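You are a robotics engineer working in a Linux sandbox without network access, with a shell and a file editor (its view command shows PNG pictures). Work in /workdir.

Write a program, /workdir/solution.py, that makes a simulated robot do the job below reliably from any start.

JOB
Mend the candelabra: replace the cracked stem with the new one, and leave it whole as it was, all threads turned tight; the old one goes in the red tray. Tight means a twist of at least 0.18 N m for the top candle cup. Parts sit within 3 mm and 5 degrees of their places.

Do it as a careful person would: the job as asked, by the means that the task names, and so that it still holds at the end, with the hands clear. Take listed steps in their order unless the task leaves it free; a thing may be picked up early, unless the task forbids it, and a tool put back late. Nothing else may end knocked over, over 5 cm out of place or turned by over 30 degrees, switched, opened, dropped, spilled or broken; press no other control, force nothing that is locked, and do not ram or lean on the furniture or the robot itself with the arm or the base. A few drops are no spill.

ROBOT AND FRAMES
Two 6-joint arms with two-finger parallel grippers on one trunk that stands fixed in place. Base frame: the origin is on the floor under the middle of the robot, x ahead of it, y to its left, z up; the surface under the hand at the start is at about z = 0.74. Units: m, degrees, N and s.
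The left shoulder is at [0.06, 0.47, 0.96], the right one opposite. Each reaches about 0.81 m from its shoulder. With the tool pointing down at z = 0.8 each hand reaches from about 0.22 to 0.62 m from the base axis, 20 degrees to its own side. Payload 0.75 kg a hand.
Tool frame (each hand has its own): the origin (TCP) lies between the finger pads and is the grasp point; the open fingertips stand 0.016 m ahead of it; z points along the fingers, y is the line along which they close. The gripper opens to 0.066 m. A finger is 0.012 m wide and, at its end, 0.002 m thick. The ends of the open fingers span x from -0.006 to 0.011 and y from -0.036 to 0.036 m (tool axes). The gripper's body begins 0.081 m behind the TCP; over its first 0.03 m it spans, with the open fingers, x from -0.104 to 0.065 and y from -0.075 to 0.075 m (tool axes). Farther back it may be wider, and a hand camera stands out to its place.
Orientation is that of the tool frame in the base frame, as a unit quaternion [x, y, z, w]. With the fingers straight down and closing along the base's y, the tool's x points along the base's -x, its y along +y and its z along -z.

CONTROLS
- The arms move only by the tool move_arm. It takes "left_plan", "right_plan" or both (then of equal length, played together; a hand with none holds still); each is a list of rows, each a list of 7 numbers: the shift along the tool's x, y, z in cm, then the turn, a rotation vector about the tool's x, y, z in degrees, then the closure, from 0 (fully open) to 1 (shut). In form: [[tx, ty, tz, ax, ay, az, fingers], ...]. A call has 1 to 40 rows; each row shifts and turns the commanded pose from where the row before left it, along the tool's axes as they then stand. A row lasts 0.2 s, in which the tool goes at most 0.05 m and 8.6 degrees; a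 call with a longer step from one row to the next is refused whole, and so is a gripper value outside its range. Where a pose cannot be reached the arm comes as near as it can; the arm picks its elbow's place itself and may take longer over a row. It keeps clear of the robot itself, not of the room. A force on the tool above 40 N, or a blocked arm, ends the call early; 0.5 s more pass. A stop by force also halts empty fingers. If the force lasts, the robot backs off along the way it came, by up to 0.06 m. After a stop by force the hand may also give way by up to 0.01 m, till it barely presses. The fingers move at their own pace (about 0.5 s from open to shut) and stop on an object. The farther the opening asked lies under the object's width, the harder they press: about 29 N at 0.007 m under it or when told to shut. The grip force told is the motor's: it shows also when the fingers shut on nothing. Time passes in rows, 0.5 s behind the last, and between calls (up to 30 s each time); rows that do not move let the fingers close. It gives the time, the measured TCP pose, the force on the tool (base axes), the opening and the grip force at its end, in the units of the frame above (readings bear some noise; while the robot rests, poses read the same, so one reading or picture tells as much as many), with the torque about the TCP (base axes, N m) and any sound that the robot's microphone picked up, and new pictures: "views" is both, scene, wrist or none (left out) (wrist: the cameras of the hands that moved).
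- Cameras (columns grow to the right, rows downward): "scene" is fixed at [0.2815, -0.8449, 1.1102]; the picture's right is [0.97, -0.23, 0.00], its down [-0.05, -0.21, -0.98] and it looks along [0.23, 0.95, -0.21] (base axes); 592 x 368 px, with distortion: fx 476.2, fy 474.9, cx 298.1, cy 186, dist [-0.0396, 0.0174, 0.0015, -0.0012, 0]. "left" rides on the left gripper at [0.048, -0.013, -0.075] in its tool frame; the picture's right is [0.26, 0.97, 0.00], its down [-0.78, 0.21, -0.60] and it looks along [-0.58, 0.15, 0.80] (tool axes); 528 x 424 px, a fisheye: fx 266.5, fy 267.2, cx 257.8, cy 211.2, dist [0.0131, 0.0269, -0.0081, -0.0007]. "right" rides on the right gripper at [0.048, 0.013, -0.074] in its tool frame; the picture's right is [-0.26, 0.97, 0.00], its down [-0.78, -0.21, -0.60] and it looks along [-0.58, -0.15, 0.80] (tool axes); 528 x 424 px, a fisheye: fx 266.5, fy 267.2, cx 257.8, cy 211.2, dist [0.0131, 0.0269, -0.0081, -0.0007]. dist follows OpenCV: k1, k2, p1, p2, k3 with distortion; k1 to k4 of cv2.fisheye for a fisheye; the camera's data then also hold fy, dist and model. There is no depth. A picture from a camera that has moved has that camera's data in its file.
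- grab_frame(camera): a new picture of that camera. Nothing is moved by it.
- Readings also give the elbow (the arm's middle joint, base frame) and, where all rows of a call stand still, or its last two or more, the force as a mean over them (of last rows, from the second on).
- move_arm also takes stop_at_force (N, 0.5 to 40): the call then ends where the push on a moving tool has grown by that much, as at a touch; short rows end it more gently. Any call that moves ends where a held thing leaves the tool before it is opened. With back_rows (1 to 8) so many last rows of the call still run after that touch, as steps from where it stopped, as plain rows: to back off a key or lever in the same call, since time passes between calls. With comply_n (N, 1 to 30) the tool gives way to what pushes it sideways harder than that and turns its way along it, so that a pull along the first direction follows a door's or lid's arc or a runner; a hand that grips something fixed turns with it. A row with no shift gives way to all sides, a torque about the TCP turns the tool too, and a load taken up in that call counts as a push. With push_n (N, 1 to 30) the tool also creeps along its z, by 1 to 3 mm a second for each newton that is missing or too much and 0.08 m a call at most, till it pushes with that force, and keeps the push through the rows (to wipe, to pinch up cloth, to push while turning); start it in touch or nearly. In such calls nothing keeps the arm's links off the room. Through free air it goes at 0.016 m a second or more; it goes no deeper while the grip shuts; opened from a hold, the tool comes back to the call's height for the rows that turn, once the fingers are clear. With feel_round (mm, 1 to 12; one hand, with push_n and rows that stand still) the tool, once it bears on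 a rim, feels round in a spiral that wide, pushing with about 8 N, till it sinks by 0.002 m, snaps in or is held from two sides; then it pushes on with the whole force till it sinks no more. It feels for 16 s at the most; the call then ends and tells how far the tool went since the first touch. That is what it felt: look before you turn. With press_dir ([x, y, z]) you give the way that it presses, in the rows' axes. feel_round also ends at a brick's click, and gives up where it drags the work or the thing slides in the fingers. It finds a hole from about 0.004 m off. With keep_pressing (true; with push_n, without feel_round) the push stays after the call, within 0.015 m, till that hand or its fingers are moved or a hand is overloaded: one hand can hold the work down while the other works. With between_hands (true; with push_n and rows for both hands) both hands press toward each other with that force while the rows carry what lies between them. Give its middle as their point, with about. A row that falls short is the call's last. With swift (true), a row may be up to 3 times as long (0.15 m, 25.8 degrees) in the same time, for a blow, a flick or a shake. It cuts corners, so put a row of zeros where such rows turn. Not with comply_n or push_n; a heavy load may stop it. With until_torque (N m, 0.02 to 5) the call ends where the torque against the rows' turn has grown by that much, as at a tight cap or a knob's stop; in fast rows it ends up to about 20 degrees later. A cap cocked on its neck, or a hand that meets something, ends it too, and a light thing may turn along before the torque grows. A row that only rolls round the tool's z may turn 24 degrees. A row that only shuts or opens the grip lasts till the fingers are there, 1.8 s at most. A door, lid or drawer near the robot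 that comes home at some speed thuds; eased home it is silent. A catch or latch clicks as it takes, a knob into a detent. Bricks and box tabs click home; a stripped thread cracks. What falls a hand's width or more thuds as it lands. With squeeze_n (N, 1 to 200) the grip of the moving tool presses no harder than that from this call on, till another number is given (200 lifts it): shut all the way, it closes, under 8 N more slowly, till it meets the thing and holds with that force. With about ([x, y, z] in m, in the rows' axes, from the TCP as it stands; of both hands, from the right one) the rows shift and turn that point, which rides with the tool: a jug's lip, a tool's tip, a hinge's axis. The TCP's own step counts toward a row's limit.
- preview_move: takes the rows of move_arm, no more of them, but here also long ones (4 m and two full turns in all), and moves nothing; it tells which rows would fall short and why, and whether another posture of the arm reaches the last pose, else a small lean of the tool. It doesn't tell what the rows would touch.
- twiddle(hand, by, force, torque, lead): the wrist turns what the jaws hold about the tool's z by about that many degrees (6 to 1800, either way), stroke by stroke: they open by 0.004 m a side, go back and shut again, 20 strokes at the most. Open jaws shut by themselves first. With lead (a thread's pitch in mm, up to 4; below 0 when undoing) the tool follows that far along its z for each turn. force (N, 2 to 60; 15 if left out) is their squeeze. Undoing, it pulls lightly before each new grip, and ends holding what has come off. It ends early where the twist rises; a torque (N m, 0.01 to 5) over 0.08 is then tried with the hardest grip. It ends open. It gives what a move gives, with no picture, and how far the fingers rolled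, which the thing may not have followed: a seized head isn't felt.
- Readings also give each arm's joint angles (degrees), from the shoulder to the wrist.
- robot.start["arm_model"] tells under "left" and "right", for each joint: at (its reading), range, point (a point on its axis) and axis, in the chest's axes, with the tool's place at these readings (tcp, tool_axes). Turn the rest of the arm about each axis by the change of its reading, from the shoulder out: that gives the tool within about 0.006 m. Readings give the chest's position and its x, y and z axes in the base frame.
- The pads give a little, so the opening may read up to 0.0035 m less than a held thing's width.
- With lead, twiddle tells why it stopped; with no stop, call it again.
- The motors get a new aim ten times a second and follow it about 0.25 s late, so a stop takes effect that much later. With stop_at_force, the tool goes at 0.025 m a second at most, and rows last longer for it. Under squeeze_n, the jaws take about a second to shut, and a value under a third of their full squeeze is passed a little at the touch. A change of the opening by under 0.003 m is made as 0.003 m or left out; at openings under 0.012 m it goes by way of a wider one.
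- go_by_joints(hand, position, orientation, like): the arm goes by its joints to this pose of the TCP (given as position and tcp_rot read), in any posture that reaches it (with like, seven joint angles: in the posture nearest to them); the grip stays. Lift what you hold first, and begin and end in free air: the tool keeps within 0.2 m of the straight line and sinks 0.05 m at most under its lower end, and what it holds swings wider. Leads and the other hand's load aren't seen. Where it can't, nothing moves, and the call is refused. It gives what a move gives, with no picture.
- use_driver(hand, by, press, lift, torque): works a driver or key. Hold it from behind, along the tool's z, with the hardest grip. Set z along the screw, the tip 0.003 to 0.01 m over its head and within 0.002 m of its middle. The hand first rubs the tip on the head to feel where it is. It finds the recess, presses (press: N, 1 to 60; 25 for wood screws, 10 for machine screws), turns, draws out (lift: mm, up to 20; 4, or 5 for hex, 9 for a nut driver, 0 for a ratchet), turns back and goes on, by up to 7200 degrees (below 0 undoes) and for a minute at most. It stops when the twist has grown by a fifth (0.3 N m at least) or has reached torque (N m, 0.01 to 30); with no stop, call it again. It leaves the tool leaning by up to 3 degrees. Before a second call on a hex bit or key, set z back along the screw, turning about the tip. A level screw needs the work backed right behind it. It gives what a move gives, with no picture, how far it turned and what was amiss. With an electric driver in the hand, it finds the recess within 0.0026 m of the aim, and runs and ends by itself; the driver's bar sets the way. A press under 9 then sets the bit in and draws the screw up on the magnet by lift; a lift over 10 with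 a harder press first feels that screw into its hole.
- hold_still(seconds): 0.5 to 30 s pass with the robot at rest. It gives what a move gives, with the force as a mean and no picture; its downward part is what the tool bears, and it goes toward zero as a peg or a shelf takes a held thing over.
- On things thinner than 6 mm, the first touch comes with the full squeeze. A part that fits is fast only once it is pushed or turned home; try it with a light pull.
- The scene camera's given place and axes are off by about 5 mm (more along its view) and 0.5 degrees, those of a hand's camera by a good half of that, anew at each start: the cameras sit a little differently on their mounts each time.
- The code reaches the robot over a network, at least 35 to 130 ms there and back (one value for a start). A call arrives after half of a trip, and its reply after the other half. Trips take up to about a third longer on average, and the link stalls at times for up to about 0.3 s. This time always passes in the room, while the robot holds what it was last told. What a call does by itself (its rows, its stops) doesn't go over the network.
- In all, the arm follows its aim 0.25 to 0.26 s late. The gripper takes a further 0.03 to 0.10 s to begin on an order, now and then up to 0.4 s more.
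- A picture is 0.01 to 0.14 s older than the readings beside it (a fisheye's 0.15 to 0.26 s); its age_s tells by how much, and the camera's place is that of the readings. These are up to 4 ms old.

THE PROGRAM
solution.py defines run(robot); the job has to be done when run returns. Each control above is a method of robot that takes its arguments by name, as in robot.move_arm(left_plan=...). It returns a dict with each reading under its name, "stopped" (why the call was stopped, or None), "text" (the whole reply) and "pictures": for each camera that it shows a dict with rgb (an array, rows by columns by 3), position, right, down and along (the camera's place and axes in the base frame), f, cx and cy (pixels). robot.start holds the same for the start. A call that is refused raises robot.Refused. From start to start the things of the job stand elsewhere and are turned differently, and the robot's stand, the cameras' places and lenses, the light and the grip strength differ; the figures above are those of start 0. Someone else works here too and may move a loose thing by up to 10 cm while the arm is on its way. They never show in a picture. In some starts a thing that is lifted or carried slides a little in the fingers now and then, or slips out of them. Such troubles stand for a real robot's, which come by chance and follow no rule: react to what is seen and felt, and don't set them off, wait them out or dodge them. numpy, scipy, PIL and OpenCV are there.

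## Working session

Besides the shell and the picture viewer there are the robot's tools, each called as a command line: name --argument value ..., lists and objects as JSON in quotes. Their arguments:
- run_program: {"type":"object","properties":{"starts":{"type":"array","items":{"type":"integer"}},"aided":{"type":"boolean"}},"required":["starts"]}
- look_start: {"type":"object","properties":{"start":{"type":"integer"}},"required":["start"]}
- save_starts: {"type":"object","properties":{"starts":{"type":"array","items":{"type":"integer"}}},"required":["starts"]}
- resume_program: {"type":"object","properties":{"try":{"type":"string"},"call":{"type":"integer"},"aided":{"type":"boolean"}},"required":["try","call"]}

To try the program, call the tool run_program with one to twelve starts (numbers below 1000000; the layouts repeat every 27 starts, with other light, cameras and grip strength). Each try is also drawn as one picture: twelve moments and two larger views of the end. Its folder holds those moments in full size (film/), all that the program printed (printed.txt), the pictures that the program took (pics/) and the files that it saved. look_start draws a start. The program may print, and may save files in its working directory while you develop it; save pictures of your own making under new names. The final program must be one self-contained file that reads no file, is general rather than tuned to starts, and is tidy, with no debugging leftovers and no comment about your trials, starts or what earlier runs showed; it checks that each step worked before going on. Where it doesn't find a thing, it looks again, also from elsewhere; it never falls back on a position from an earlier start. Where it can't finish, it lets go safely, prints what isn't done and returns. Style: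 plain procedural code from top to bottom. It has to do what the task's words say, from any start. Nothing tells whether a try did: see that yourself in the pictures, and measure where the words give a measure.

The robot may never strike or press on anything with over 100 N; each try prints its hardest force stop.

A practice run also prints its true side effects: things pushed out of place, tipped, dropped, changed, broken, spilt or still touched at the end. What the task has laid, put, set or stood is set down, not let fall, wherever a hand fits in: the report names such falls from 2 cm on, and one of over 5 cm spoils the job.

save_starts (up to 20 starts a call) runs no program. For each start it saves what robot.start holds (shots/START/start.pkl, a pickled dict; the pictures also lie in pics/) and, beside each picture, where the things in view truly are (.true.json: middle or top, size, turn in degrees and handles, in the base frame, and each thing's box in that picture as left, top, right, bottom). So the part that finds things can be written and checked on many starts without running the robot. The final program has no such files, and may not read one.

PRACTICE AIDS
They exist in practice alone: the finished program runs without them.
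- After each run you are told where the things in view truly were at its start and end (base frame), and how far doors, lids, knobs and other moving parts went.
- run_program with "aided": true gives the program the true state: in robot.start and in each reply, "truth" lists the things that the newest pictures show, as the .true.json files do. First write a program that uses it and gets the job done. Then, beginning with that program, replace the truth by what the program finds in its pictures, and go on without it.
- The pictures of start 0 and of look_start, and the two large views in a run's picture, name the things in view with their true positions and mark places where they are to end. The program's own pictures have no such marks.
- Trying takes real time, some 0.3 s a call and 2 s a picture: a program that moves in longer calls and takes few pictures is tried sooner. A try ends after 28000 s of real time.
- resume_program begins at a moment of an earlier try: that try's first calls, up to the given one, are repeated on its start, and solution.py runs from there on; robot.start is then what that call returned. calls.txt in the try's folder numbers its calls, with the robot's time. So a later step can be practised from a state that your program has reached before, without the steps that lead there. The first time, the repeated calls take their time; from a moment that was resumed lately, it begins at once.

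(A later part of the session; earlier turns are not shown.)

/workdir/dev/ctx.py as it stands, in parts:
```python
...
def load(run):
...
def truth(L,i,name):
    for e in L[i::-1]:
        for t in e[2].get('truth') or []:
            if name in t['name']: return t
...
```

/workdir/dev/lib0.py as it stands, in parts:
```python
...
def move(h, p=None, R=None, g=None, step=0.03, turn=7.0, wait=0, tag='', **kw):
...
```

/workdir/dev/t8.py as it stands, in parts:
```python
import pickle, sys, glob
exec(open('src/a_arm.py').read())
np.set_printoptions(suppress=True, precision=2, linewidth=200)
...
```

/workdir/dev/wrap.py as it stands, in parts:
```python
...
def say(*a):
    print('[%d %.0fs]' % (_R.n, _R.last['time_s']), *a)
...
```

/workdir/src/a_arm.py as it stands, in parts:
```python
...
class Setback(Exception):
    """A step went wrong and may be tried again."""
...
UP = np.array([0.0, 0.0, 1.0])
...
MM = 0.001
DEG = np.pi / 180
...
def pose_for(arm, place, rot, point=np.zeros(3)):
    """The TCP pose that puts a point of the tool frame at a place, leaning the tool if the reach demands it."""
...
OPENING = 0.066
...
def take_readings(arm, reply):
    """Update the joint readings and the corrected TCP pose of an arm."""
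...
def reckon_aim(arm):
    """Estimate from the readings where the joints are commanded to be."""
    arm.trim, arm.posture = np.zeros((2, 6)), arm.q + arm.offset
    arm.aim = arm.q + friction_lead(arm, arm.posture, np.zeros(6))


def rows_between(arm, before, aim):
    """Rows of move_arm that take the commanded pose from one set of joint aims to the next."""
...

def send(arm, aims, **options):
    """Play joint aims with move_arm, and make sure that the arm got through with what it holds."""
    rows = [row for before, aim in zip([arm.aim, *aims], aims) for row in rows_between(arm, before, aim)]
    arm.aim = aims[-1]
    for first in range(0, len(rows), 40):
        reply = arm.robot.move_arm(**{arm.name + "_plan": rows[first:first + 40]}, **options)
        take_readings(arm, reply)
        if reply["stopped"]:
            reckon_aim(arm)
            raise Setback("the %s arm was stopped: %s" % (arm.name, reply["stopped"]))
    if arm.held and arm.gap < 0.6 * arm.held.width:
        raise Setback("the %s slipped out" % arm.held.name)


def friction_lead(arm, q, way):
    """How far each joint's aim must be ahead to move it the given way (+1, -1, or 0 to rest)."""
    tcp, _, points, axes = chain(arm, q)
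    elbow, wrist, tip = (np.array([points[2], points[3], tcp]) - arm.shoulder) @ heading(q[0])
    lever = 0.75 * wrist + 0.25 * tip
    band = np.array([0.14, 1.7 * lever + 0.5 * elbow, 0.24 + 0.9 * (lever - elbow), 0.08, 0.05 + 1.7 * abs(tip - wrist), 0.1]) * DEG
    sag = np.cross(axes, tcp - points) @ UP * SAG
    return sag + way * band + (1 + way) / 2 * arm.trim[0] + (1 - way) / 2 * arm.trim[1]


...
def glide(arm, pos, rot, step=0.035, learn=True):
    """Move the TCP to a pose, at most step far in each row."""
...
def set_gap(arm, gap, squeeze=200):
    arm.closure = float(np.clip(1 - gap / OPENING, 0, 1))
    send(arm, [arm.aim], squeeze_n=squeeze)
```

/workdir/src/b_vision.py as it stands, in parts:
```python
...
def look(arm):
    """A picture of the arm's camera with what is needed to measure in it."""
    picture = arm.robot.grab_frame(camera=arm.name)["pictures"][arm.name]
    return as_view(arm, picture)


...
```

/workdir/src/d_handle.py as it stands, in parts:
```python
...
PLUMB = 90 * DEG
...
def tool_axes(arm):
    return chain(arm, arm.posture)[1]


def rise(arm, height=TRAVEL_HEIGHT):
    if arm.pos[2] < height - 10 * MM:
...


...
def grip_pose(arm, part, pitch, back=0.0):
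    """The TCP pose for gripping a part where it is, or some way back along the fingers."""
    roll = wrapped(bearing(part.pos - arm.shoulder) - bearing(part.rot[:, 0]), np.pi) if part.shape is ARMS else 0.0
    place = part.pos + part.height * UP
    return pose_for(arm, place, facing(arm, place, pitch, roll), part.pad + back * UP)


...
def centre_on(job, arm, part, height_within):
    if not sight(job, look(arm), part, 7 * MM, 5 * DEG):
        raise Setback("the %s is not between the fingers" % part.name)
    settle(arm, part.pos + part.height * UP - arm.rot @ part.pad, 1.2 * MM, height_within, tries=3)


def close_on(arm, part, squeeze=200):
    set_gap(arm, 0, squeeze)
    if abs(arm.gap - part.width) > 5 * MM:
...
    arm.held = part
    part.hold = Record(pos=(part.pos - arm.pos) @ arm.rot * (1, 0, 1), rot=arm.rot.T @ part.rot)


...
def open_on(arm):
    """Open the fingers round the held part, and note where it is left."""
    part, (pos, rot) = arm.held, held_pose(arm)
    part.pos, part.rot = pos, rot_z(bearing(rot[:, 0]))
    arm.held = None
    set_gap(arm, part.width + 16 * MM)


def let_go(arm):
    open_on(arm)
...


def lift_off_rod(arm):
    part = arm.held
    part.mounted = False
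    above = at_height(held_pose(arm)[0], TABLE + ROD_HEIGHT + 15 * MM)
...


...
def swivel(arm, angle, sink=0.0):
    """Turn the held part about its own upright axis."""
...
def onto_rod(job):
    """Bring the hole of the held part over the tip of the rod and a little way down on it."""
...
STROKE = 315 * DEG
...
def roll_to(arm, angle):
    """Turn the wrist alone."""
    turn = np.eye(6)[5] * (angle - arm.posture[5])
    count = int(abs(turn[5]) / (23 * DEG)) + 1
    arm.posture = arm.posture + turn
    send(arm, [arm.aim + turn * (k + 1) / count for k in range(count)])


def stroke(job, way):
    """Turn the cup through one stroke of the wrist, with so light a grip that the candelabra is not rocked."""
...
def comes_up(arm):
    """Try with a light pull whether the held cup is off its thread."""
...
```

```bash
cd /workdir; cat src/d_handle.py src/e_job.py
```

```text
# ---------------------------------------------------------------- picking up and setting down

TRAVEL_HEIGHT = 1.0
STAND_OFF = 60 * MM
STEEP = 72 * DEG
PLUMB = 90 * DEG


def stack(job, without=None):
    """The shape of the foot with the parts that are on its rod now."""
    return FOOT + ROD + [piece for part in job.parts if part.mounted and part is not without
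                         for piece in placed(part.shape, part.seat * UP, part.rot)]


def tool_axes(arm):
    return chain(arm, arm.posture)[1]


def rise(arm, height=TRAVEL_HEIGHT):
    if arm.pos[2] < height - 10 * MM:
        glide(arm, *pose_for(arm, at_height(arm.pos, height), tool_axes(arm)))


def travel(arm, pos, rot):
    """Go up, over everything on the table, and down to a pose."""
    if norm((pos - arm.pos) * FLAT) > 30 * MM:
        rise(arm)
        glide(arm, *pose_for(arm, at_height(pos, max(pos[2], TRAVEL_HEIGHT)), rot))
        if pos[2] > TRAVEL_HEIGHT - 12 * MM:
            return
    glide(arm, pos, rot, step=0.02)


def turns(part, twist):
    """Turns about a part's own axis, up to twist either way, that make it look different."""
    count = int(min(twist, part.period / 2) / (5 * DEG) + 0.01)
    return [rot_z(5 * DEG * k) for k in range(-count, count + 1)]


def sight(job, view, part, span, twist):
    """Locate a part that stands on the table or sits on the rod, and note where it is."""
    rots = [part.rot @ turn for turn in turns(part, twist)]
    fit = locate(view, part.shape, part.pos, rots, span, 4 * MM, 1 * DEG, placed(stack(job, part), job.foot))
    if fit.score < GOOD_FIT:
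        return False
    part.pos, part.rot = fit.pos, rot_z(bearing(fit.rot[:, 0]))
    if part.mounted:
        job.foot = at_height(part.pos, job.foot[2])
    return True


def grip_pose(arm, part, pitch, back=0.0):
    """The TCP pose for gripping a part where it is, or some way back along the fingers."""
    roll = wrapped(bearing(part.pos - arm.shoulder) - bearing(part.rot[:, 0]), np.pi) if part.shape is ARMS else 0.0
    place = part.pos + part.height * UP
    return pose_for(arm, place, facing(arm, place, pitch, roll), part.pad + back * UP)


def reach_for(job, arm, part, pitch):
    """Bring the open fingers round a part."""
    if part.mounted:
        part.pos = job.foot + part.seat * UP
    arm.closure = 0.0
    travel(arm, *grip_pose(arm, part, pitch, STAND_OFF))
    if not sight(job, look(arm), part, 14 * MM, 45 * DEG):
        raise Setback("the %s is not where it was" % part.name)
    glide(arm, *grip_pose(arm, part, pitch, 0.6 * STAND_OFF), step=0.01)
    glide(arm, *grip_pose(arm, part, pitch, 1 * MM), step=0.008)
    centre_on(job, arm, part, 1.5 * MM)


def centre_on(job, arm, part, height_within):
    if not sight(job, look(arm), part, 7 * MM, 5 * DEG):
        raise Setback("the %s is not between the fingers" % part.name)
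    settle(arm, part.pos + part.height * UP - arm.rot @ part.pad, 1.2 * MM, height_within, tries=3)


def close_on(arm, part, squeeze=200):
    set_gap(arm, 0, squeeze)
    if abs(arm.gap - part.width) > 5 * MM:
        raise Setback("the fingers did not close on the %s" % part.name)
    arm.held = part
    part.hold = Record(pos=(part.pos - arm.pos) @ arm.rot * (1, 0, 1), rot=arm.rot.T @ part.rot)


def held_pose(arm):
    return arm.pos + arm.rot @ arm.held.hold.pos, arm.rot @ arm.held.hold.rot


def check_hold(arm):
    """Measure how the held part sits in the fingers. Returns the view."""
    part, view = arm.held, look(arm)
    pos, rot = held_pose(arm)
    fit = locate(view, part.shape, pos, [rot @ turn for turn in turns(part, 10 * DEG)], 6 * MM, 6 * MM, 2 * DEG)
    if fit.score < GOOD_FIT:
        raise Setback("the %s does not sit right in the fingers" % part.name)
    part.hold = Record(pos=(fit.pos - view.tcp) @ view.tool, rot=view.tool.T @ fit.rot)
    return view


def carry_pose(arm, pos):
    """The TCP pose that has the held part upright at pos."""
    hold = arm.held.hold
    return pose_for(arm, pos, facing(arm, pos, np.arctan2(-hold.rot[2, 2], -hold.rot[0, 2])), hold.pos)


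def open_on(arm):
    """Open the fingers round the held part, and note where it is left."""
    part, (pos, rot) = arm.held, held_pose(arm)
    part.pos, part.rot = pos, rot_z(bearing(rot[:, 0]))
    arm.held = None
    set_gap(arm, part.width + 16 * MM)


def let_go(arm):
    open_on(arm)
    glide(arm, *pose_for(arm, arm.pos - 45 * MM * arm.rot[:, 2], tool_axes(arm)), step=0.012)


def lift_off_rod(arm):
    part = arm.held
    part.mounted = False
    above = at_height(held_pose(arm)[0], TABLE + ROD_HEIGHT + 15 * MM)
    glide(arm, *pose_for(arm, above, tool_axes(arm), part.hold.pos), step=0.006)


def take(job, arm, part, pitch):
    reach_for(job, arm, part, pitch)
    close_on(arm, part)
    if part.mounted:
        lift_off_rod(arm)


def set_down(job, arm, place):
    """Stand the held part at a place."""
    travel(arm, *carry_pose(arm, place + 70 * MM * UP))
    check_hold(arm)
    lower_to(arm, place, 0.015)
    let_go(arm)


def lower_to(arm, place, step):
    glide(arm, *carry_pose(arm, place + 10 * MM * UP), step=step)
    glide(arm, *carry_pose(arm, place - 2 * MM * UP), step=0.003, learn=False)


def swivel(arm, angle, sink=0.0):
    """Turn the held part about its own upright axis."""
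    middle, path = held_pose(arm)[0], [posture_now(arm)]
    for share in np.linspace(0, 1, int(abs(angle) / (6 * DEG)) + 2)[1:]:
        turn = rot_z(share * angle)
        path.append(joints_near(arm, middle + turn @ (arm.pos - middle) - share * sink * UP, turn @ arm.rot, path[-1]))
    follow(arm, path, learn=False)


def turn_branches(job, direction):
    """With the open fingers round the arm piece, turn it on the rod until its arms point in a direction."""
    arm, part = job.left, job.branches
    close_on(arm, part)
    swivel(arm, wrapped(direction - bearing(part.rot[:, 0]), np.pi))
    open_on(arm)


# ---------------------------------------------------------------- putting a part on the rod

def rod_tip(job, view, blockers):
    """Where a view shows the tip of the rod."""
    fit = locate(view, stack(job), job.foot, span=14 * MM, rise=6 * MM, lean=1 * DEG, blockers=blockers)
    if fit.score < GOOD_FIT:
        raise Setback("the candelabra is not where it was")
    return fit.pos + ROD_HEIGHT * fit.rot[:, 2]


def watch(job):
    """Bring the right hand's camera level with the tip of the rod."""
    arm = job.right
    way = (job.foot - arm.shoulder) * FLAT
    go_to_lookout(arm, min(norm(way) - 0.135, 0.75), bearing(way) / DEG, 0.935, 25)


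def watched_offset(job):
    """From the held part's hole to the rod's tip, as the right camera sees it; and the direction across its view."""
    left, view = job.left, look(job.right)
    fingers, (pos, rot) = fingers_at(left.pos, left.rot, left.gap), held_pose(left)
    tip = rod_tip(job, view, fingers + placed(left.held.shape, pos, rot))
    shift = tip - job.foot - ROD_HEIGHT * UP
    fit = locate(view, left.held.shape, pos + shift, [rot], 8 * MM, 6 * MM, 1 * DEG, placed(fingers, shift))
    return tip - fit.pos, unit(np.cross(UP, tip - view.pos))


def onto_rod(job):
    """Bring the hole of the held part over the tip of the rod and a little way down on it."""
    arm = job.left
    hover = 13 * MM if arm.held.shape is STEM else 40 * MM
    travel(arm, *carry_pose(arm, job.foot + (ROD_HEIGHT + hover) * UP))
    view = check_hold(arm)
    tip = rod_tip(job, view, placed(arm.held.shape, *held_pose(arm)))
    own_across = unit(np.cross(UP, tip - view.pos))
    job.foot = tip - ROD_HEIGHT * UP
    watch(job)
    glide(arm, *carry_pose(arm, tip + 8 * MM * UP), step=0.01)
    for attempt in range(6):
        offset, across = watched_offset(job)
        say('OFFSET', arm.held.name, mm(offset), 'across %.1f' % mm(offset @ across), 'own', mm(tip - held_pose(arm)[0]), 'own across %.1f' % mm((tip - held_pose(arm)[0]) @ own_across))
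        if offset[2] > 1.2 * MM:
            stand_back(job.right)
            return tip
        hole = held_pose(arm)[0]
        tip = hole + np.linalg.solve([own_across, across, UP], [own_across @ (tip - hole), across @ offset, offset[2]])
        if attempt:
            nudge(arm, 5 * MM * UP)
        settle(arm, tip + 3 * MM * UP - arm.rot @ arm.held.hold.pos, 0.6 * MM)
        nudge(arm, tip - 5 * MM * UP - held_pose(arm)[0], learn=False)
    raise Setback("the %s does not go on the rod" % arm.held.name)


def slide_home(job, tip):
    arm, part = job.left, job.left.held
    job.foot = tip - ROD_HEIGHT * UP
    lower_to(arm, job.foot + part.seat * UP, 0.006)
    part.mounted = True


# ---------------------------------------------------------------- the thread

STROKE = 315 * DEG
LIGHT_SQUEEZE = 7


def roll_to(arm, angle):
    """Turn the wrist alone."""
    turn = np.eye(6)[5] * (angle - arm.posture[5])
    count = int(abs(turn[5]) / (23 * DEG)) + 1
    arm.posture = arm.posture + turn
    send(arm, [arm.aim + turn * (k + 1) / count for k in range(count)])


def stroke(job, way):
    """Turn the cup through one stroke of the wrist, with so light a grip that the candelabra is not rocked."""
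    arm, cup = job.left, job.cup
    roll_to(arm, -way * STROKE / 2)
    centre_on(job, arm, cup, 3 * MM)
    close_on(arm, cup, LIGHT_SQUEEZE)
    roll_to(arm, way * STROKE / 2)


def comes_up(arm):
    """Try with a light pull whether the held cup is off its thread."""
    start, rot = arm.pos, tool_axes(arm)
    glide(arm, *pose_for(arm, start + 16 * MM * UP, rot), step=0.004, learn=False)
    if arm.pos[2] > start[2] + 7 * MM and arm.force[2] > -7:
        return True
    glide(arm, start, rot, step=0.004, learn=False)
    return False


def unscrew(job):
    arm, cup = job.left, job.cup
    reach_for(job, arm, cup, PLUMB)
    close_on(arm, cup)
    swivel(arm, 35 * DEG)
    for count in range(1, 14):
        open_on(arm)
        stroke(job, -1)
        if count >= 8 and comes_up(arm):
            set_gap(arm, 0)
            return lift_off_rod(arm)
    raise GiveUp("the candle cup does not come off")


def screw_on(job):
    arm, cup = job.left, job.cup
    onto_rod(job)
    swivel(arm, -60 * DEG, 2 * MM)
    cup.mounted = True
    open_on(arm)
    glide(arm, *grip_pose(arm, cup, PLUMB))
    for count in range(1, 10):
        stroke(job, 1)
        open_on(arm)


# ---------------------------------------------------------------- the job

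def fetch(job, arm, part, pitch):
    """Get a part into the hand from wherever it is."""
    if arm.held:
        return
    if part.mounted and part is job.cup:
        return unscrew(job)
    if part.mounted and part is job.branches:
        reach_for(job, arm, part, PLUMB)
        job.spread = bearing(part.rot[:, 0]) if job.spread is None else job.spread
        turn_branches(job, bearing(job.foot - arm.shoulder))
    take(job, arm, part, pitch)


def put_aside(job, part):
    fetch(job, job.left, part, part.pitch)
    set_down(job, job.left, part.place)


def to_relay(job, stem):
    """Stand a stem where both hands can take it from the side."""
    if stem.mounted or norm((stem.pos - job.relay) * FLAT) > 20 * MM:
        fetch(job, job.left, stem, stem.pitch if stem.mounted else STEEP)
        set_down(job, job.left, job.relay)


def discard(job, stem):
    to_relay(job, stem)
    stand_back(job.left)
    fetch(job, job.right, stem, RIGHT_PITCH)
    set_down(job, job.right, job.tray.pos + 4 * MM * UP)
    look(job.right)
    stand_back(job.right)


def mount(job, part):
    arm = job.left
    if part is job.new:
        to_relay(job, part)
    fetch(job, arm, part, part.pitch)
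    if part is job.cup:
        return screw_on(job)
    slide_home(job, onto_rod(job))
    let_go(arm)
    if part is job.branches:
        reach_for(job, arm, part, PLUMB)
        turn_branches(job, job.spread)
    look(arm)


def persist(job, step, part):
    step(job, part)


def prepare(job, part):
    survey(job)
    plan_places(job)


def run(robot):
    job = new_job(robot)
    persist(job, prepare, None)
    for part in (job.cup, job.pan, job.ball, job.branches, job.collar):
        persist(job, put_aside, part)
    persist(job, discard, job.old)
    for part in (job.new, job.collar, job.branches, job.ball, job.pan, job.cup):
        persist(job, mount, part)
```

```bash
cd /workdir; cat dev/build.sh dev/wrap.py dev/o.sh dev/ctx.py dev/fits.py
```

```text
#!/bin/bash
# usage: [X=extra.py] [UNTIL=step] build.sh [snap_run step]   (prints the call number to resume from)
cd /workdir
cat src/*.py $X > solution.py
if [ -n "$1" ]; then R=$(basename runs/$1*); echo "SNAP = ('$R', $2)" >> solution.py; python3 -c "import pickle;print('$R', pickle.load(open('runs/$R/snaps.pkl','rb'))[$2][0])"; else echo "SNAP = ()" >> solution.py; fi
echo "UNTIL = ${UNTIL:-None}" >> solution.py
cat dev/wrap.py >> solution.py
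python3 -m py_compile solution.py


# ======== dev wrapper: logging and replay
import sys as _sys, pickle as _pk, time as _time, traceback as _tb
class _Stop(BaseException): pass
class _Robot:
    def __init__(self, robot, replay=None, upto=0):
        self._r = robot; self.log = []; self.n = 0; self.truth = {}; self.upto = upto
        self.old = _pk.load(open('/workdir/runs/%s/log.pkl' % replay, 'rb')) if replay else None
        self.start = self.old[0][2] if replay else _pk.load(open('/workdir/runs/%s/log.pkl' % SNAP[0], 'rb'))[0][2] if SNAP else dict(robot.start)
        self.log.append(('start', {}, self.start)); self.last = self.start
        self.Refused = robot.Refused if robot else type('Refused', (Exception,), {})
    def __getattr__(self, name):
        def call(**kw):
            if self.n < self.upto and self.n + 1 < len(self.old):
                nm, k, r = self.old[self.n + 1]
                if nm != name or [a for a in k if 'plan' in a] != [a for a in kw if 'plan' in a] or k.get('camera') != kw.get('camera'):
                    print('REPLAY MISMATCH at', self.n + 1, nm, name); raise _Stop()
            elif self._r is None: raise _Stop()
            else: r = dict(getattr(self._r, name)(**kw))
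            self.n += 1; self.log.append((name, kw, r))
            if 'time_s' in r: self.last = r
            if r.get('truth') and name == 'grab_frame':
                ch = []
                for t in r['truth']:
                    o = self.truth.get(t['name']); self.truth[t['name']] = t
                    if o and 'centre' in t and 'yaw' in t and (o['centre'], o['yaw'], o.get('tilt')) != (t['centre'], t['yaw'], t.get('tilt')): ch.append('%s %d %d %d y%d t%d' % (t['name'].replace('new stem', 'new').split()[-1], *np.round(np.array(t['centre'])*1000), t['yaw'], t.get('tilt') or 0))
                if ch: say('TRUTH', '; '.join(ch))
            extra = [l for l in r['text'].split('\n') if not l.startswith(('left', 'right', 'time_s', 'chest', 'taken'))]
            if r.get('stopped') or extra: say('!!', r.get('stopped'), extra)
            return r
        return call
def say(*a):
    print('[%d %.0fs]' % (_R.n, _R.last['time_s']), *a)
def mm(v): return (np.asarray(v)*1000).round(1)
def dg(v): return (np.asarray(v)/DEG).round(2)
def _hook(name, fn):
    if name not in globals(): return
    orig = globals()[name]
    def f(*a, **k):
        r = orig(*a, **k); fn(r, *a, **k); return r
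    globals()[name] = f
_FITS = []
def _on_refine(r, views, shape, pos, rot, slack, blockers=(), **k):
    _FITS.append((_R.n, [(v.picture['rgb'], outline(v, placed(shape, r.pos, r.rot), blockers).pixels) for v in views]))
    say('  fit#%d' % (len(_FITS)-1), ''.join(v.arm.name[0] for v in views), '%s%d' % (shape[0].colour, len(shape)), mm(r.pos), 'tilt', dg(r.rot[:2, 2]).round(1), 'yaw %.0f sc %.2f sup %.2f n %d' % (bearing(r.rot[:, 0])/DEG, r.score, r.support, r.count))
_hook('refine', _on_refine)
_hook('follow', lambda r, arm, path, *a, **k: say('    mv', arm.name[0], len(path)-1, mm(arm.pos), 'err', mm(arm.pos-chain(arm, path[-1])[0]), 'q', dg(arm.q[3:]).round(0), 'F', arm.force.round(1), 'gap', mm(arm.gap)))
_hook('set_gap', lambda r, arm, gap, *a, **k: say('    gap', arm.name[0], mm(gap), '->', mm(arm.gap), mm(arm.pos)))
_hook('calibrate_joints', lambda r, arms, views, *a: say('calib', r, [dg(a.offset) for a in arms]))
def _on_send(r, arm, aims, **k):
    e = _R.log[-1][2]
    if 'aim' in e: arm.aim = e['aim']
    else: e['aim'] = arm.aim.copy()
_hook('send', _on_send)
_hook('roll_to', lambda r, arm, *a, **k: say('    roll', dg(arm.q[5]), 'lag', dg(arm.aim[5]-arm.q[5]), mm(arm.pos), 'F', arm.force.round(1), 'Tz', arm.torque[2], 'gap', mm(arm.gap)))
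_hook('check_hold', lambda r, arm: say('  HOLD', mm(arm.held.hold.pos), 'pitch %.1f side %.1f' % (np.arctan2(-arm.held.hold.rot[2, 2], -arm.held.hold.rot[0, 2])/DEG, arm.held.hold.rot[1, 2]/DEG)))
_hook('twiddle', lambda r, arm, *a, **k: say('    twiddle', a, k, 'q5', dg(arm.q[5]), mm(arm.pos), 'F', arm.force.round(1), 'Tz', arm.torque[2], 'gap', mm(arm.gap), {x: v for x, v in r.items() if not x.startswith(('left_', 'right_', 'chest', 'text', 'truth', 'pic'))}))
_SNAPS = {}; _K = [0]; _persist = persist; _BASE = [0]
def persist(job, step, *a):
    k = _K[0]; _K[0] += 1
    if SNAP and k < SNAP[1]: return
    if SNAP and k == SNAP[1]:
        _BASE[0], old = _pk.load(open('/workdir/runs/%s/snaps.pkl' % SNAP[0], 'rb'))[k]; old = _pk.loads(old)
        for name, v in vars(old).items():
            if name in ('left', 'right'): v.robot = _R; vars(getattr(job, name)).update(vars(v))
            elif hasattr(v, 'mounted'): vars(getattr(job, name)).update({x: y for x, y in vars(v).items() if x in ('pos', 'rot', 'mounted', 'place') or not hasattr(getattr(job, name), x)})
            elif name != 'parts': setattr(job, {'yaw': 'spread'}.get(name, name), v)
    job.left.robot = job.right.robot = None; _SNAPS[k] = (_BASE[0] + _R.n, _pk.dumps(job)); job.left.robot = job.right.robot = _R
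    say('STEP', k, 'call', _SNAPS[k][0], step.__name__, [getattr(x, 'name', '') for x in a])
    if k == UNTIL: raise _Stop()
    return _persist(job, step, *a)
_run = run
def run(robot, replay=()):
    global _R
    np.set_printoptions(suppress=True, precision=3, linewidth=220)
    _R = _Robot(robot, *replay); t0 = _time.time(); out = _sys.stdout
    if robot: _sys.stdout = open('out.txt', 'w', buffering=1)
    try: _run(_R)
    except _Stop: pass
    except Exception: out.write(_tb.format_exc()[-500:])
    finally:
        _sys.stdout = out
        if robot:
            _pk.dump(_R.log, open('log.pkl', 'wb')); _pk.dump(_SNAPS, open('snaps.pkl', 'wb')); open('snap.txt', 'w').write(' '.join(map(str, SNAP)))
            idx = {id(p['rgb']): (i, c) for i, e in enumerate(_R.log) for c, p in e[2].get('pictures', {}).items()}
            _pk.dump([(n, [(idx.get(id(im), im), px) for im, px in vs]) for n, vs in _FITS], open('fits.pkl', 'wb'))
            print(''.join([l for l in open('out.txt') if not l.startswith('[')][-3:])[-400:], 'real %.0f s cpu %.0f' % (_time.time()-t0, _time.process_time()))
#!/bin/bash
# o.sh run from [to] [grep]
awk -v a=$2 -v b=${3:-99999} '{n=substr($1,2)+0} /^\[/{ok=(n>=a && n<=b)} ok' /workdir/runs/$1*/out.txt | sed 's/  */ /g; s/\[ /[/g' | grep -E "${4:-.}" | cut -c1-${W:-200}
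# load(run): replays the survey of a run offline; returns job, L and view(i) for the picture of call i
import sys, glob, pickle, io, contextlib, os
sys.path.insert(0,'/workdir/dev')
for f in sorted(glob.glob('/workdir/src/*.py')): exec(compile(open(f).read(), f, 'exec'))
from fits import draw, sheet
np.set_printoptions(suppress=True, precision=2, linewidth=200)
def say(*a): print(*a)
def mm(v): return (np.asarray(v)*1000).round(1)
def dg(v): return (np.asarray(v)/DEG).round(2)
def load(run):
    d=glob.glob('/workdir/runs/%s*'%run)[0]; L=pickle.load(open(d+'/log.pkl','rb'))
    class R:
        start=L[0][2]; n=0
        def __getattr__(s,name):
            def call(**k): s.n+=1; assert L[s.n][0]==name; return L[s.n][2]
            return call
    S=pickle.load(open(d+'/snaps.pkl','rb')) if os.path.exists(d+'/snaps.pkl') else {}
    S.pop(0,None)
    if os.path.exists(d+'/job.pkl') or S:
        job=new_job(R()); c=pickle.load(open(d+'/job.pkl','rb')) if os.path.exists(d+'/job.pkl') else pickle.loads(S[min(S)][1])
        for k in ('left','right','foot','tray','room','headroom'): setattr(job,k,getattr(c,k))
        job.branches.rot=c.branches.rot; job.new.pos=c.new.pos
    else:
        job=new_job(R()); survey(job); job.left.robot=job.right.robot=None; pickle.dump(job,open(d+'/job.pkl','wb'))
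    def view(i):
        cam=L[i][1]['camera']; arm=getattr(job,cam)
        for a in (job.left,job.right): take_readings(a,[e[2] for e in L[:i] if a.name+'_plan' in e[1] or e[0]=='start'][-1])
        return as_view(arm,L[i][2]['pictures'][cam])
    return job,L,view
def truth(L,i,name):
    for e in L[i::-1]:
        for t in e[2].get('truth') or []:
            if name in t['name']: return t
def show(v,shape,pos,rot=UPRIGHT,label='',blockers=(),half=None): return draw(v.picture['rgb'],outline(v,placed(shape,pos,rot),blockers).pixels,label,half)
def ff(f): return '%s tilt %s yaw %.1f sc %.2f sup %.2f n %d'%(mm(f.pos),dg(f.rot[:2,2]).round(1),bearing(f.rot[:,0])/DEG,f.score,f.support,f.count)

import re
def logged(run,tag):
    out=[]
    for l in open(glob.glob('/workdir/runs/%s*/out.txt'%run)[0]):
        m=re.match(r'\[(\d+) .*fit#\d+ \w (\w+) \[([^]]*)\].*yaw (\S+) sc (\S+)',l)
        if m and m[2]==tag: out.append((int(m[1]),np.array(m[3].split(),float)*MM,float(m[4])*DEG,float(m[5])))
    return out
# usage: fits.py run cols scale idx...   (idx: fit number, or cN for the picture of call N)
import sys, pickle, numpy as np, cv2
def draw(im, px, label, half=None):
    im = np.clip(im, 0, 255).astype(np.uint8)
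    if len(px): c = (px.min(0)+px.max(0))/2; r = half or np.ptp(px, axis=0).max()/2*1.15+15
    else: c = np.array([im.shape[1]/2, im.shape[0]/2]); r = half or im.shape[1]/2
    s = 290/r*(-1 if im.shape[1] == 528 else 1); M = np.array([[s, 0, 290-c[0]*s], [0, s, 290-c[1]*s]])
    out = cv2.warpAffine(im, M, (580, 580), flags=cv2.INTER_CUBIC)
    for p in px@M[:, :2].T+M[:, 2]: cv2.circle(out, (int(round(p[0])), int(round(p[1]))), 1, (0, 255, 0), -1)
    cv2.putText(out, label, (5, 24), 0, 0.8, (255, 255, 0), 2); return out
def sheet(ims, cols, scale):
    while len(ims) % cols: ims.append(np.zeros_like(ims[0]))
    W = np.vstack([np.hstack(ims[i:i+cols]) for i in range(0, len(ims), cols)])
    cv2.imwrite('/workdir/dev/m.png', cv2.resize(W, None, fx=scale, fy=scale, interpolation=cv2.INTER_AREA)[..., ::-1])
if __name__ == '__main__':
    import glob
    d = glob.glob('/workdir/runs/%s*' % sys.argv[1])[0]; L = pickle.load(open(d+'/log.pkl', 'rb')); F = pickle.load(open(d+'/fits.pkl', 'rb')); ims = []
    for a in sys.argv[4:]:
        if a[0] in 'cz':
            for c, p in L[int(a[1:])][2]['pictures'].items(): ims.append(draw(p['rgb'], np.zeros((0, 2)), a, 110 if a[0] == 'z' else None))
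        else:
            for im, px in F[int(a)][1]: ims.append(draw(L[im[0]][2]['pictures'][im[1]]['rgb'] if isinstance(im, tuple) else im, px, a))
    sheet(ims, int(sys.argv[2]), float(sys.argv[3]))
```

```bash
cd /workdir; dev/o.sh 018 0 999 'OFFSET|STEP|TRUTH|HOLD|!!'
```

```text
[0 0s] STEP 7 call 217 mount ['new stem']
[14 424s] TRUTH new 322 -66 836 y-115 t1
[14 424s] HOLD [13. -0.2 35.7] pitch 72.2 side 0.2
[22 441s] TRUTH new 326 -70 773 y-114 t0
[31 455s] TRUTH new 451 32 969 y-95 t2
[31 455s] HOLD [34.7 -0.3 18.1] pitch 25.3 side 0.5
[34 460s] TRUTH new 453 30 967 y-95 t1
[34 460s] OFFSET new stem [2.2 4. -12.5] across 0.9 own [1.6 0.7 -9. ] own across 1.5
[41 468s] TRUTH new 452 32 950 y-95 t0
[41 468s] OFFSET new stem [-0.9 -3.6 10.2] across -1.6 own [0.8 -1. 5. ] own across -0.3
[48 485s] TRUTH new 454 31 801 y-95 t0
[48 485s] STEP 8 call 265 mount ['collar']
[61 507s] TRUTH collar 452 32 966 y-3 t1
[61 507s] HOLD [5.1 0. 18.8] pitch 71.9 side 0.7
[64 513s] TRUTH collar 452 31 939 y-3 t0
[64 513s] OFFSET collar [2.2 2.6 -8.5] across -0.0 own [0.7 -0.2 -6.8] own across 0.3
[71 520s] TRUTH collar 453 32 925 y-3 t1
[71 520s] OFFSET collar [2. 0.3 6.2] across -1.3 own [0.3 -0.7 5.9] own across -0.4
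[78 534s] TRUTH collar 453 32 840 y-3 t0
[78 534s] STEP 9 call 295 mount ['arm piece']
[92 557s] TRUTH piece 452 32 980 y-49 t1
[92 557s] HOLD [6. -0.3 20.4] pitch 73.4 side 0.9
[95 564s] TRUTH piece 453 33 955 y-49 t1
[95 564s] OFFSET arm piece [1.2 1.3 -6.8] across -0.1 own [-0.7 -0.8 -6.1] own across -1.1
[101 570s] TRUTH piece 454 32 943 y-49 t1
[101 570s] OFFSET arm piece [2.3 1.4 5.3] across -0.8 own [-0.1 0.3 5.4] own across 0.1
[109 585s] TRUTH new 454 31 800 y-95 t0; piece 453 31 870 y-49 t0
[118 600s] TRUTH collar 453 32 840 y-2 t0; piece 453 31 870 y0 t0
[118 600s] STEP 10 call 335 mount ['ball']
[133 626s] TRUTH ball 454 30 980 y-2 t0
[133 626s] HOLD [10.4 -0.5 19.7] pitch 72.2 side 1.1
[136 633s] TRUTH ball 455 29 944 y-2 t0
[136 633s] OFFSET ball [-1.1 3. -4.4] across 2.8 own [-0.1 1.3 -6.3] own across 0.9
[141 638s] TRUTH ball 453 32 933 y-2 t2
[141 638s] OFFSET ball [2.2 0.5 6.7] across -1.3 own [0.4 -0.8 6.6] own across -0.3
[148 650s] TRUTH ball 453 32 887 y-2 t0
[148 650s] STEP 11 call 365 mount ['drip pan']
[159 668s] !! stopped in row 4 (left hand): the held thing left the tool; the commanded pose is now the measured one ['stopped in row 4 (left hand): the held thing left the tool; the commanded pose is
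```

```bash
cd /workdir; dev/o.sh 018 140 999; ls runs/018*; tail -5 runs/018*/calls.txt
```

```text
[140 638s] mv l 1 [447.7 30.6 939.1] err [-0.4 -0.1 -1.6] q [-3. 66. -1.] F [1.2 -0.5 -1.4] gap 37.8
[141 638s] TRUTH ball 453 32 933 y-2 t2
[141 638s] fit#35 r brass23 [444.8 32.4 737.7] tilt [0.5 -0.3] yaw 0 sc 0.68 sup 0.85 n 357
[141 638s] fit#36 r white1 [444.4 30.9 915.9] tilt [1.8 -0.5] yaw -3 sc 0.45 sup 0.90 n 42
[141 638s] OFFSET ball [2.2 0.5 6.7] across -1.3 own [0.4 -0.8 6.6] own across -0.3
[142 640s] mv r 2 [364.9 -76.3 1000. ] err [0.7 -1. 0. ] q [8. -11. 1.] F [-0.1 -0.3 -0.2] gap 65.8
[143 644s] mv r 11 [413.4 -283.9 1058.1] err [0.3 -1.7 -1.9] q [7. 61. 3.] F [-0.3 0.3 -0.6] gap 65.8
[144 646s] mv l 7 [447.4 30.1 901.9] err [-0.3 -0.1 0.1] q [-3. 57. -1.] F [1.3 -1.3 -0.1] gap 37.8
[145 648s] mv l 5 [447.7 30.4 893. ] err [-0. 0.2 3.2] q [-3. 56. -1.] F [-2.3 2.1 -0.6] gap 37.8
[146 649s] gap l 55.8 -> 55.7 [447.8 30.3 893.1]
[147 650s] mv l 4 [438.9 40.9 936.1] err [0.3 0.1 0.2] q [-3. 61. -2.] F [2. -1. 0.5] gap 55.7
[148 650s] TRUTH ball 453 32 887 y-2 t0
[148 650s] STEP 11 call 365 mount ['drip pan']
[149 652s] mv l 2 [437.6 41.5 1004.7] err [-1.3 0.5 4.7] q [-3. 72. -1.] F [-1.8 1.3 -1.7] gap 65.8
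[150 655s] mv l 10 [339.5 365.8 999.5] err [0.1 -1.3 -0.5] q [-3. 56. -2.] F [2.1 -0.3 0.1] gap 65.8
[151 658s] mv l 10 [340.6 365.6 821. ] err [1.2 -1.5 3.1] q [-3. 14. -1.] F [1.3 -0.1 0.9] gap 65.8
[152 658s] fit#37 l brass1 [357.7 358.6 742.6] tilt [1.1 -0.1] yaw 26 sc 0.90 sup 0.99 n 110
[153 660s] mv l 3 [345.4 363.6 796.9] err [-0.8 0.7 0.8] q [-0. 9. -5.] F [-0.7 1.1 -0.4] gap 65.8
[154 662s] mv l 5 [355.4 359.3 762.7] err [-0.9 0.2 -0.1] q [-0. 2. -4.] F [-0.7 -0.2 -0.8] gap 65.8
[155 662s] fit#38 l brass1 [357.8 359.1 740.6] tilt [0.3 -0.2] yaw 26 sc 0.85 sup 0.92 n 158
[156 664s] mv l 1 [356.8 362. 760. ] err [-0.1 2.7 0. ] q [7. 2. -12.] F [-0.9 -0.5 -0.5] gap 65.8
[157 665s] mv l 1 [356.8 359.1 760.1] err [-0.3 0.3 0. ] q [4. 2. -9.] F [-0.6 1. -1.5] gap 65.8
[158 666s] gap l 0 -> 53.5 [356.7 359. 760.1]
[159 668s] !! stopped in row 4 (left hand): the held thing left the tool; the commanded pose is now the measured one ['stopped in row 4 (left hand): the held thing left the tool; the commanded pose is
calls.txt
film
film.png
fits.pkl
log.pkl
out.txt
pics
printed.txt
snap.txt
snaps.pkl
solution.py
372 662.4 s grab_frame
373 663.8 s move_arm
374 664.9 s move_arm
375 666.4 s move_arm
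376 667.6 s move_arm
```

```bash
cd /workdir; python3 - <<'E'
import pickle
L=pickle.load(open('runs/018_start29/log.pkl','rb'))
for i in (158,159):
    print(L[i][1]); print(L[i][2]['text'])
E
cat runs/018*/printed.txt | tail -20; dev/o.sh 017 0 999 'STEP|HOLD|gap l 0' | head -40
```

```text
{'left_plan': [[0.0, 0.0, 0.0, 0.0, 0.0, 0.0, 1.0]], 'squeeze_n': 200}
time_s: 666.4
left_position: [0.3634, 0.3624, 0.7636]
left_tcp_rot: [0.128, 0.977, -0.035, 0.166]
left_force: [0.5, -0.6, 1.2]
left_mean force: [0.52, -0.43, -0.15]
left_torque: [0.03, 0.05, 0.03]
left_finger_gap: 0.0535
left_gripper_force: 32.9
left_joint angles: [19.6, 16.7, 0.0, 141.4, -3.3, 2.3, 7.9]
left_elbow: [0.1949, 0.4219, 1.2301]
right_position: [0.4138, -0.282, 1.0654]
right_tcp_rot: [-0.168, 0.96, 0.107, 0.195]
right_force: [-0.1, -0.6, -0.1]
right_mean force: [0.11, 0.4, -0.11]
right_torque: [-0.01, 0.02, 0.01]
right_finger_gap: 0.0658
right_gripper_force: 0.2
right_joint angles: [25.1, -8.1, 0.0, 101.9, 6.7, 61.4, 3.2]
right_elbow: [0.0748, -0.463, 1.265]
left joints allow a turn about the tool's z of: [210.0, -190.0]
chest position: [-0.0001, -0.0, 0.96]
chest axes: [[1.0, 0.0, 0.0], [0.0, 1.0, 0.0], [0.0, 0.0, 1.0]]
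{'left_plan': [[-1.68589, -0.33787, -3.17464, 0.45366, -0.95424, 0.19443, 1.0], [-1.06839, -0.10629, -2.84526, 0.33549, -0.04327, -0.12495, 1.0], [-1.05047, -0.25721, -2.85149, 0.4128, -0.03271, 0.14306, 1.0], [-1.04086, -0.26717, -2.8554, 0.38597, -0.02934, 0.1901, 1.0], [-1.03008, -0.27083, -2.85607, 0.34959, -0.0254, 0.22901, 1.0], [-1.01954, -0.26985, -2.85382, 0.30844, -0.02143, 0.25911, 1.0], [-1.01012, -0.2656, -2.84935, 0.26598, -0.01768, 0.28122, 1.0], [-1.00226, -0.25907, -2.84342, 0.22445, -0.01426, 0.29692, 1.0], [0.0, 0.0, 0.0, 0.0, 0.0, 0.0, 1.0], [0.41701, 0.0326, 0.65012, -0.13967, 1.00267, -0.07312, 1.0], [0.0, 0.0, 0.0, 0.0, 0.0, 0.0, 1.0], [0.0, 0.0, 0.0, 0.0, 0.0, 0.0, 1.0], [0.0, 0.0, 0.0, 0.0, 0.0, 0.0, 1.0], [0.0, 0.0, 0.0, 0.0, 0.0, 0.0, 1.0]]}
time_s: 667.6
left_position: [0.3639, 0.3586, 0.8721]
left_tcp_rot: [0.131, 0.976, -0.045, 0.166]
left_force: [0.7, -0.8, -2.3]
left_torque: [0.0, -0.04, 0.05]
left_finger_gap: 0.0
left_gripper_force: 25.9
left_joint angles: [19.4, -4.4, 0.0, 137.2, 2.5, 27.6, 2.1]
left_elbow: [0.094, 0.458, 1.264]
right_position: [0.4138, -0.282, 1.0654]
right_tcp_rot: [-0.168, 0.96, 0.107, 0.195]
right_force: [1.0, 0.6, -0.6]
right_torque: [-0.02, 0.02, 0.01]
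right_finger_gap: 0.0658
right_gripper_force: 0.0
right_joint angles: [25.0, -8.1, 0.0, 101.9, 6.7, 61.4, 3.2]
right_elbow: [0.0748, -0.463, 1.265]
left joints allow a turn about the tool's z of: [170.0, -170.0]
chest position: [-0.0001, -0.0, 0.96]
chest axes: [[1.0, 0.0, 0.0], [0.0, 1.0, 0.0], [0.0, 0.0, 1.0]]
stopped in row 4 (left hand): the held thing left the tool; the commanded pose is now the measured one
line 1270, in f
    r = orig(*a, **k); fn(r, *a, **k); return r
  File "solution.py", line 225, in follow
    send(arm, aims)
    ~~~~^^^^^^^^^^^
  File "solution.py", line 1270, in f
    r = orig(*a, **k); fn(r, *a, **k); return r
  File "solution.py", line 199, in send
    raise Setback("the %s arm was stopped: %s" % (arm.name, reply["stopped"]))
<run_path>.Setback: the left arm was stopped: stopped in row 4 (left hand): the held thing left the tool; the commanded pose is now the measured one
 real 412 s cpu 14
[0 0s] STEP 6 call 176 discard ['cracked stem']
[9 336s] gap l 0 -> 49.8 [443.7 34.6 806.7]
[14 351s] HOLD [35.9 -0.8 17.7] pitch 22.7 side 1.1
[34 387s] HOLD [24.1 0.1 29.7] pitch 47.2 side 0.1
[41 402s] STEP 7 call 217 mount ['new stem']
[49 412s] gap l 0 -> 50.4 [476.9 284.7 779.6]
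[53 421s] HOLD [13.6 -0.2 37.3] pitch 73.6 side 0.0
[66 444s] gap l 0 -> 49.8 [316. -63.2 778.8]
[69 450s] HOLD [34.3 -0.3 17.7] pitch 23.6 side 0.6
```

View /workdir/runs/018_start29/film.png

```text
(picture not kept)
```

```bash
cd /workdir
python3 - <<'E'
import re
p='src/a_arm.py'; s=open(p).read()
old=s[s.index('def send('):s.index('def friction_lead')]
new='''def send(arm, aims, **options):
    """Play joint aims with move_arm, and make sure that the arm got through with what it holds.

    Returns whether a torque limit among the options ended the move.
    """
    rows = [row for before, aim in zip([arm.aim, *aims], aims) for row in rows_between(arm, before, aim)]
    arm.aim = aims[-1]
    for first in range(0, len(rows), 40):
        reply = arm.robot.move_arm(**{arm.name + "_plan": rows[first:first + 40]}, **options)
        take_readings(arm, reply)
        if reply["stopped"]:
            reckon_aim(arm)
            break
    if arm.held and arm.gap < 0.6 * arm.held.width:
        lost, arm.held = arm.held, None
        raise Setback("the %s slipped out" % lost.name)
    if reply["stopped"] and "until_torque" not in options:
        raise Setback("the %s arm was %s" % (arm.name, reply["stopped"]))
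    return bool(reply["stopped"])


'''
open(p,'w').write(s.replace(old,new))
p='src/d_handle.py'; s=open(p).read()
s=s.replace('''def roll_to(arm, angle):''','''def roll_to(arm, angle, **options):''').replace('''    send(arm, [arm.aim + turn * (k + 1) / count for k in range(count)])''','''    return send(arm, [arm.aim + turn * (k + 1) / count for k in range(count)], **options)''')
s=s.replace('''def stroke(job, way):''','''def stroke(job, way, **options):''').replace('''    roll_to(arm, way * STROKE / 2)

''','''    return roll_to(arm, way * STROKE / 2, **options)

''')
s=s.replace('''    if part.mounted:
        lift_off_rod(arm)
''','''    if part.mounted:
        lift_off_rod(arm)
    else:
        glide(arm, *pose_for(arm, arm.pos + 40 * MM * UP, tool_axes(arm)), step=0.008)
''')
open(p,'w').write(s)
E
cat > dev/x1.py <<'E'


def persist(job, step, part):
    for attempt in range(3):
        try:
            return step(job, part)
        except Setback as e:
            say('SETBACK', e)
            if job.left.held: raise
            set_gap(job.left, OPENING); look(job.left)


def screw_on(job):
    arm, cup = job.left, job.cup
    onto_rod(job)
    swivel(arm, -55 * DEG, 1 * MM)
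    look(arm)
    up = comes_up(arm)
    say('COMES UP', up); look(arm)
    if up:
        swivel(arm, 55 * DEG)
        onto_rod(job)
        swivel(arm, 55 * DEG); look(arm)
        swivel(arm, -110 * DEG, 1 * MM); look(arm)
    cup.mounted = True
    open_on(arm); look(arm)
    glide(arm, *grip_pose(arm, cup, PLUMB))
    for count in range(1, 11):
        seated = stroke(job, 1, until_torque=0.07)
        look(arm)
        open_on(arm)
        if seated and count > 5: break
    roll_to(arm, -20 * DEG)
    centre_on(job, arm, cup, 2 * MM)
    close_on(arm, cup)
    yaw = None
    for k in range(20):
        roll_to(arm, (-16 + 4 * k) * DEG)
        look(arm)
        y = _R.truth['candelabra foot']['yaw']; yaw = y if yaw is None else yaw
        if abs(y - yaw) > 6 or abs(arm.torque[2]) > 0.6: break
    let_go(arm); look(arm); rise(arm)
E
X=dev/x1.py dev/build.sh 018 11
```

```text
018_start29 365
```

resume_program --try "018_start29" --call 365 --aided true

```text
start 29: the program ran to its end; ended at 858 s after 136 calls; force stops 0; side effects: none; picture: runs/019_start29/film.png
truly, at the start (base frame, m): candelabra foot middle [0.449, 0.038, 0.833], turned -14.0 degrees; new stem middle [0.484, 0.286, 0.773], turned -74.0 degrees; brass collar middle [0.449, 0.038, 0.84], turned -14.0 degrees; brass arm piece middle [0.449, 0.038, 0.87], turned -14.0 degrees; white china ball middle [0.449, 0.038, 0.887], turned -14.0 degrees; brass drip pan middle [0.449, 0.038, 0.909], turned -14.0 degrees; top candle cup middle [0.449, 0.038, 0.933], turned -14.0 degrees; cracked stem middle [0.449, 0.038, 0.8], turned -14.0 degrees; scrap tray top [0.521, -0.115, 0.744], turned -91.0 degrees; red tray middle [0.521, -0.115, 0.754], turned -91.0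 degrees; cedar block middle [0.295, -0.385, 0.779], turned -73.0 degrees; brush middle [0.37, -0.385, 0.784], turned -88.0 degrees; folded grey shorts middle [0.336, -0.382, 0.763], turned -89.0 degrees; folded black shorts middle [0.323, -0.392, 0.747], turned -91.0 degrees
truly, at the end (base frame, m): candelabra foot middle [0.444, 0.026, 0.833], turned -15.0 degrees; new stem middle [0.445, 0.026, 0.8], turned -111.0 degrees; brass collar middle [0.444, 0.026, 0.84], turned -15.0 degrees; brass arm piece middle [0.445, 0.026, 0.87], turned -14.0 degrees; white china ball middle [0.444, 0.026, 0.887], turned -15.0 degrees; brass drip pan middle [0.444, 0.026, 0.909], turned -15.0 degrees; top candle cup middle [0.444, 0.026, 0.933], turned -174.0 degrees; cracked stem middle [0.524, -0.117, 0.776], turned -37.0 degrees; scrap tray top [0.521, -0.115, 0.744], turned -91.0 degrees; brush middle [0.37, -0.385, 0.784], turned -88.0 degrees; red tray middle [0.521, -0.115, 0.754], turned -91.0 degrees; folded grey shorts middle [0.336, -0.382, 0.763], turned -89.0 degrees; cedar block middle [0.295, -0.385, 0.779], turned -73.0 degrees; green t-shirt middle [0.57, -0.351, 0.776], its own corners (two of the hem, then the upper outer ends) [[0.491, -0.355, 0.745], [0.563, -0.347, 0.745], [0.619, -0.449, 0.745], [0.515, -0.274, 0.745]], the middle of its top edge [0.654, -0.374, 0.749], 21% lying open; folded black shorts middle [0.323, -0.392, 0.747], turned -91.0 degrees; white tray middle [0.567, -0.36, 0.765], turned -90.0 degrees
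 real 512 s cpu 5
```

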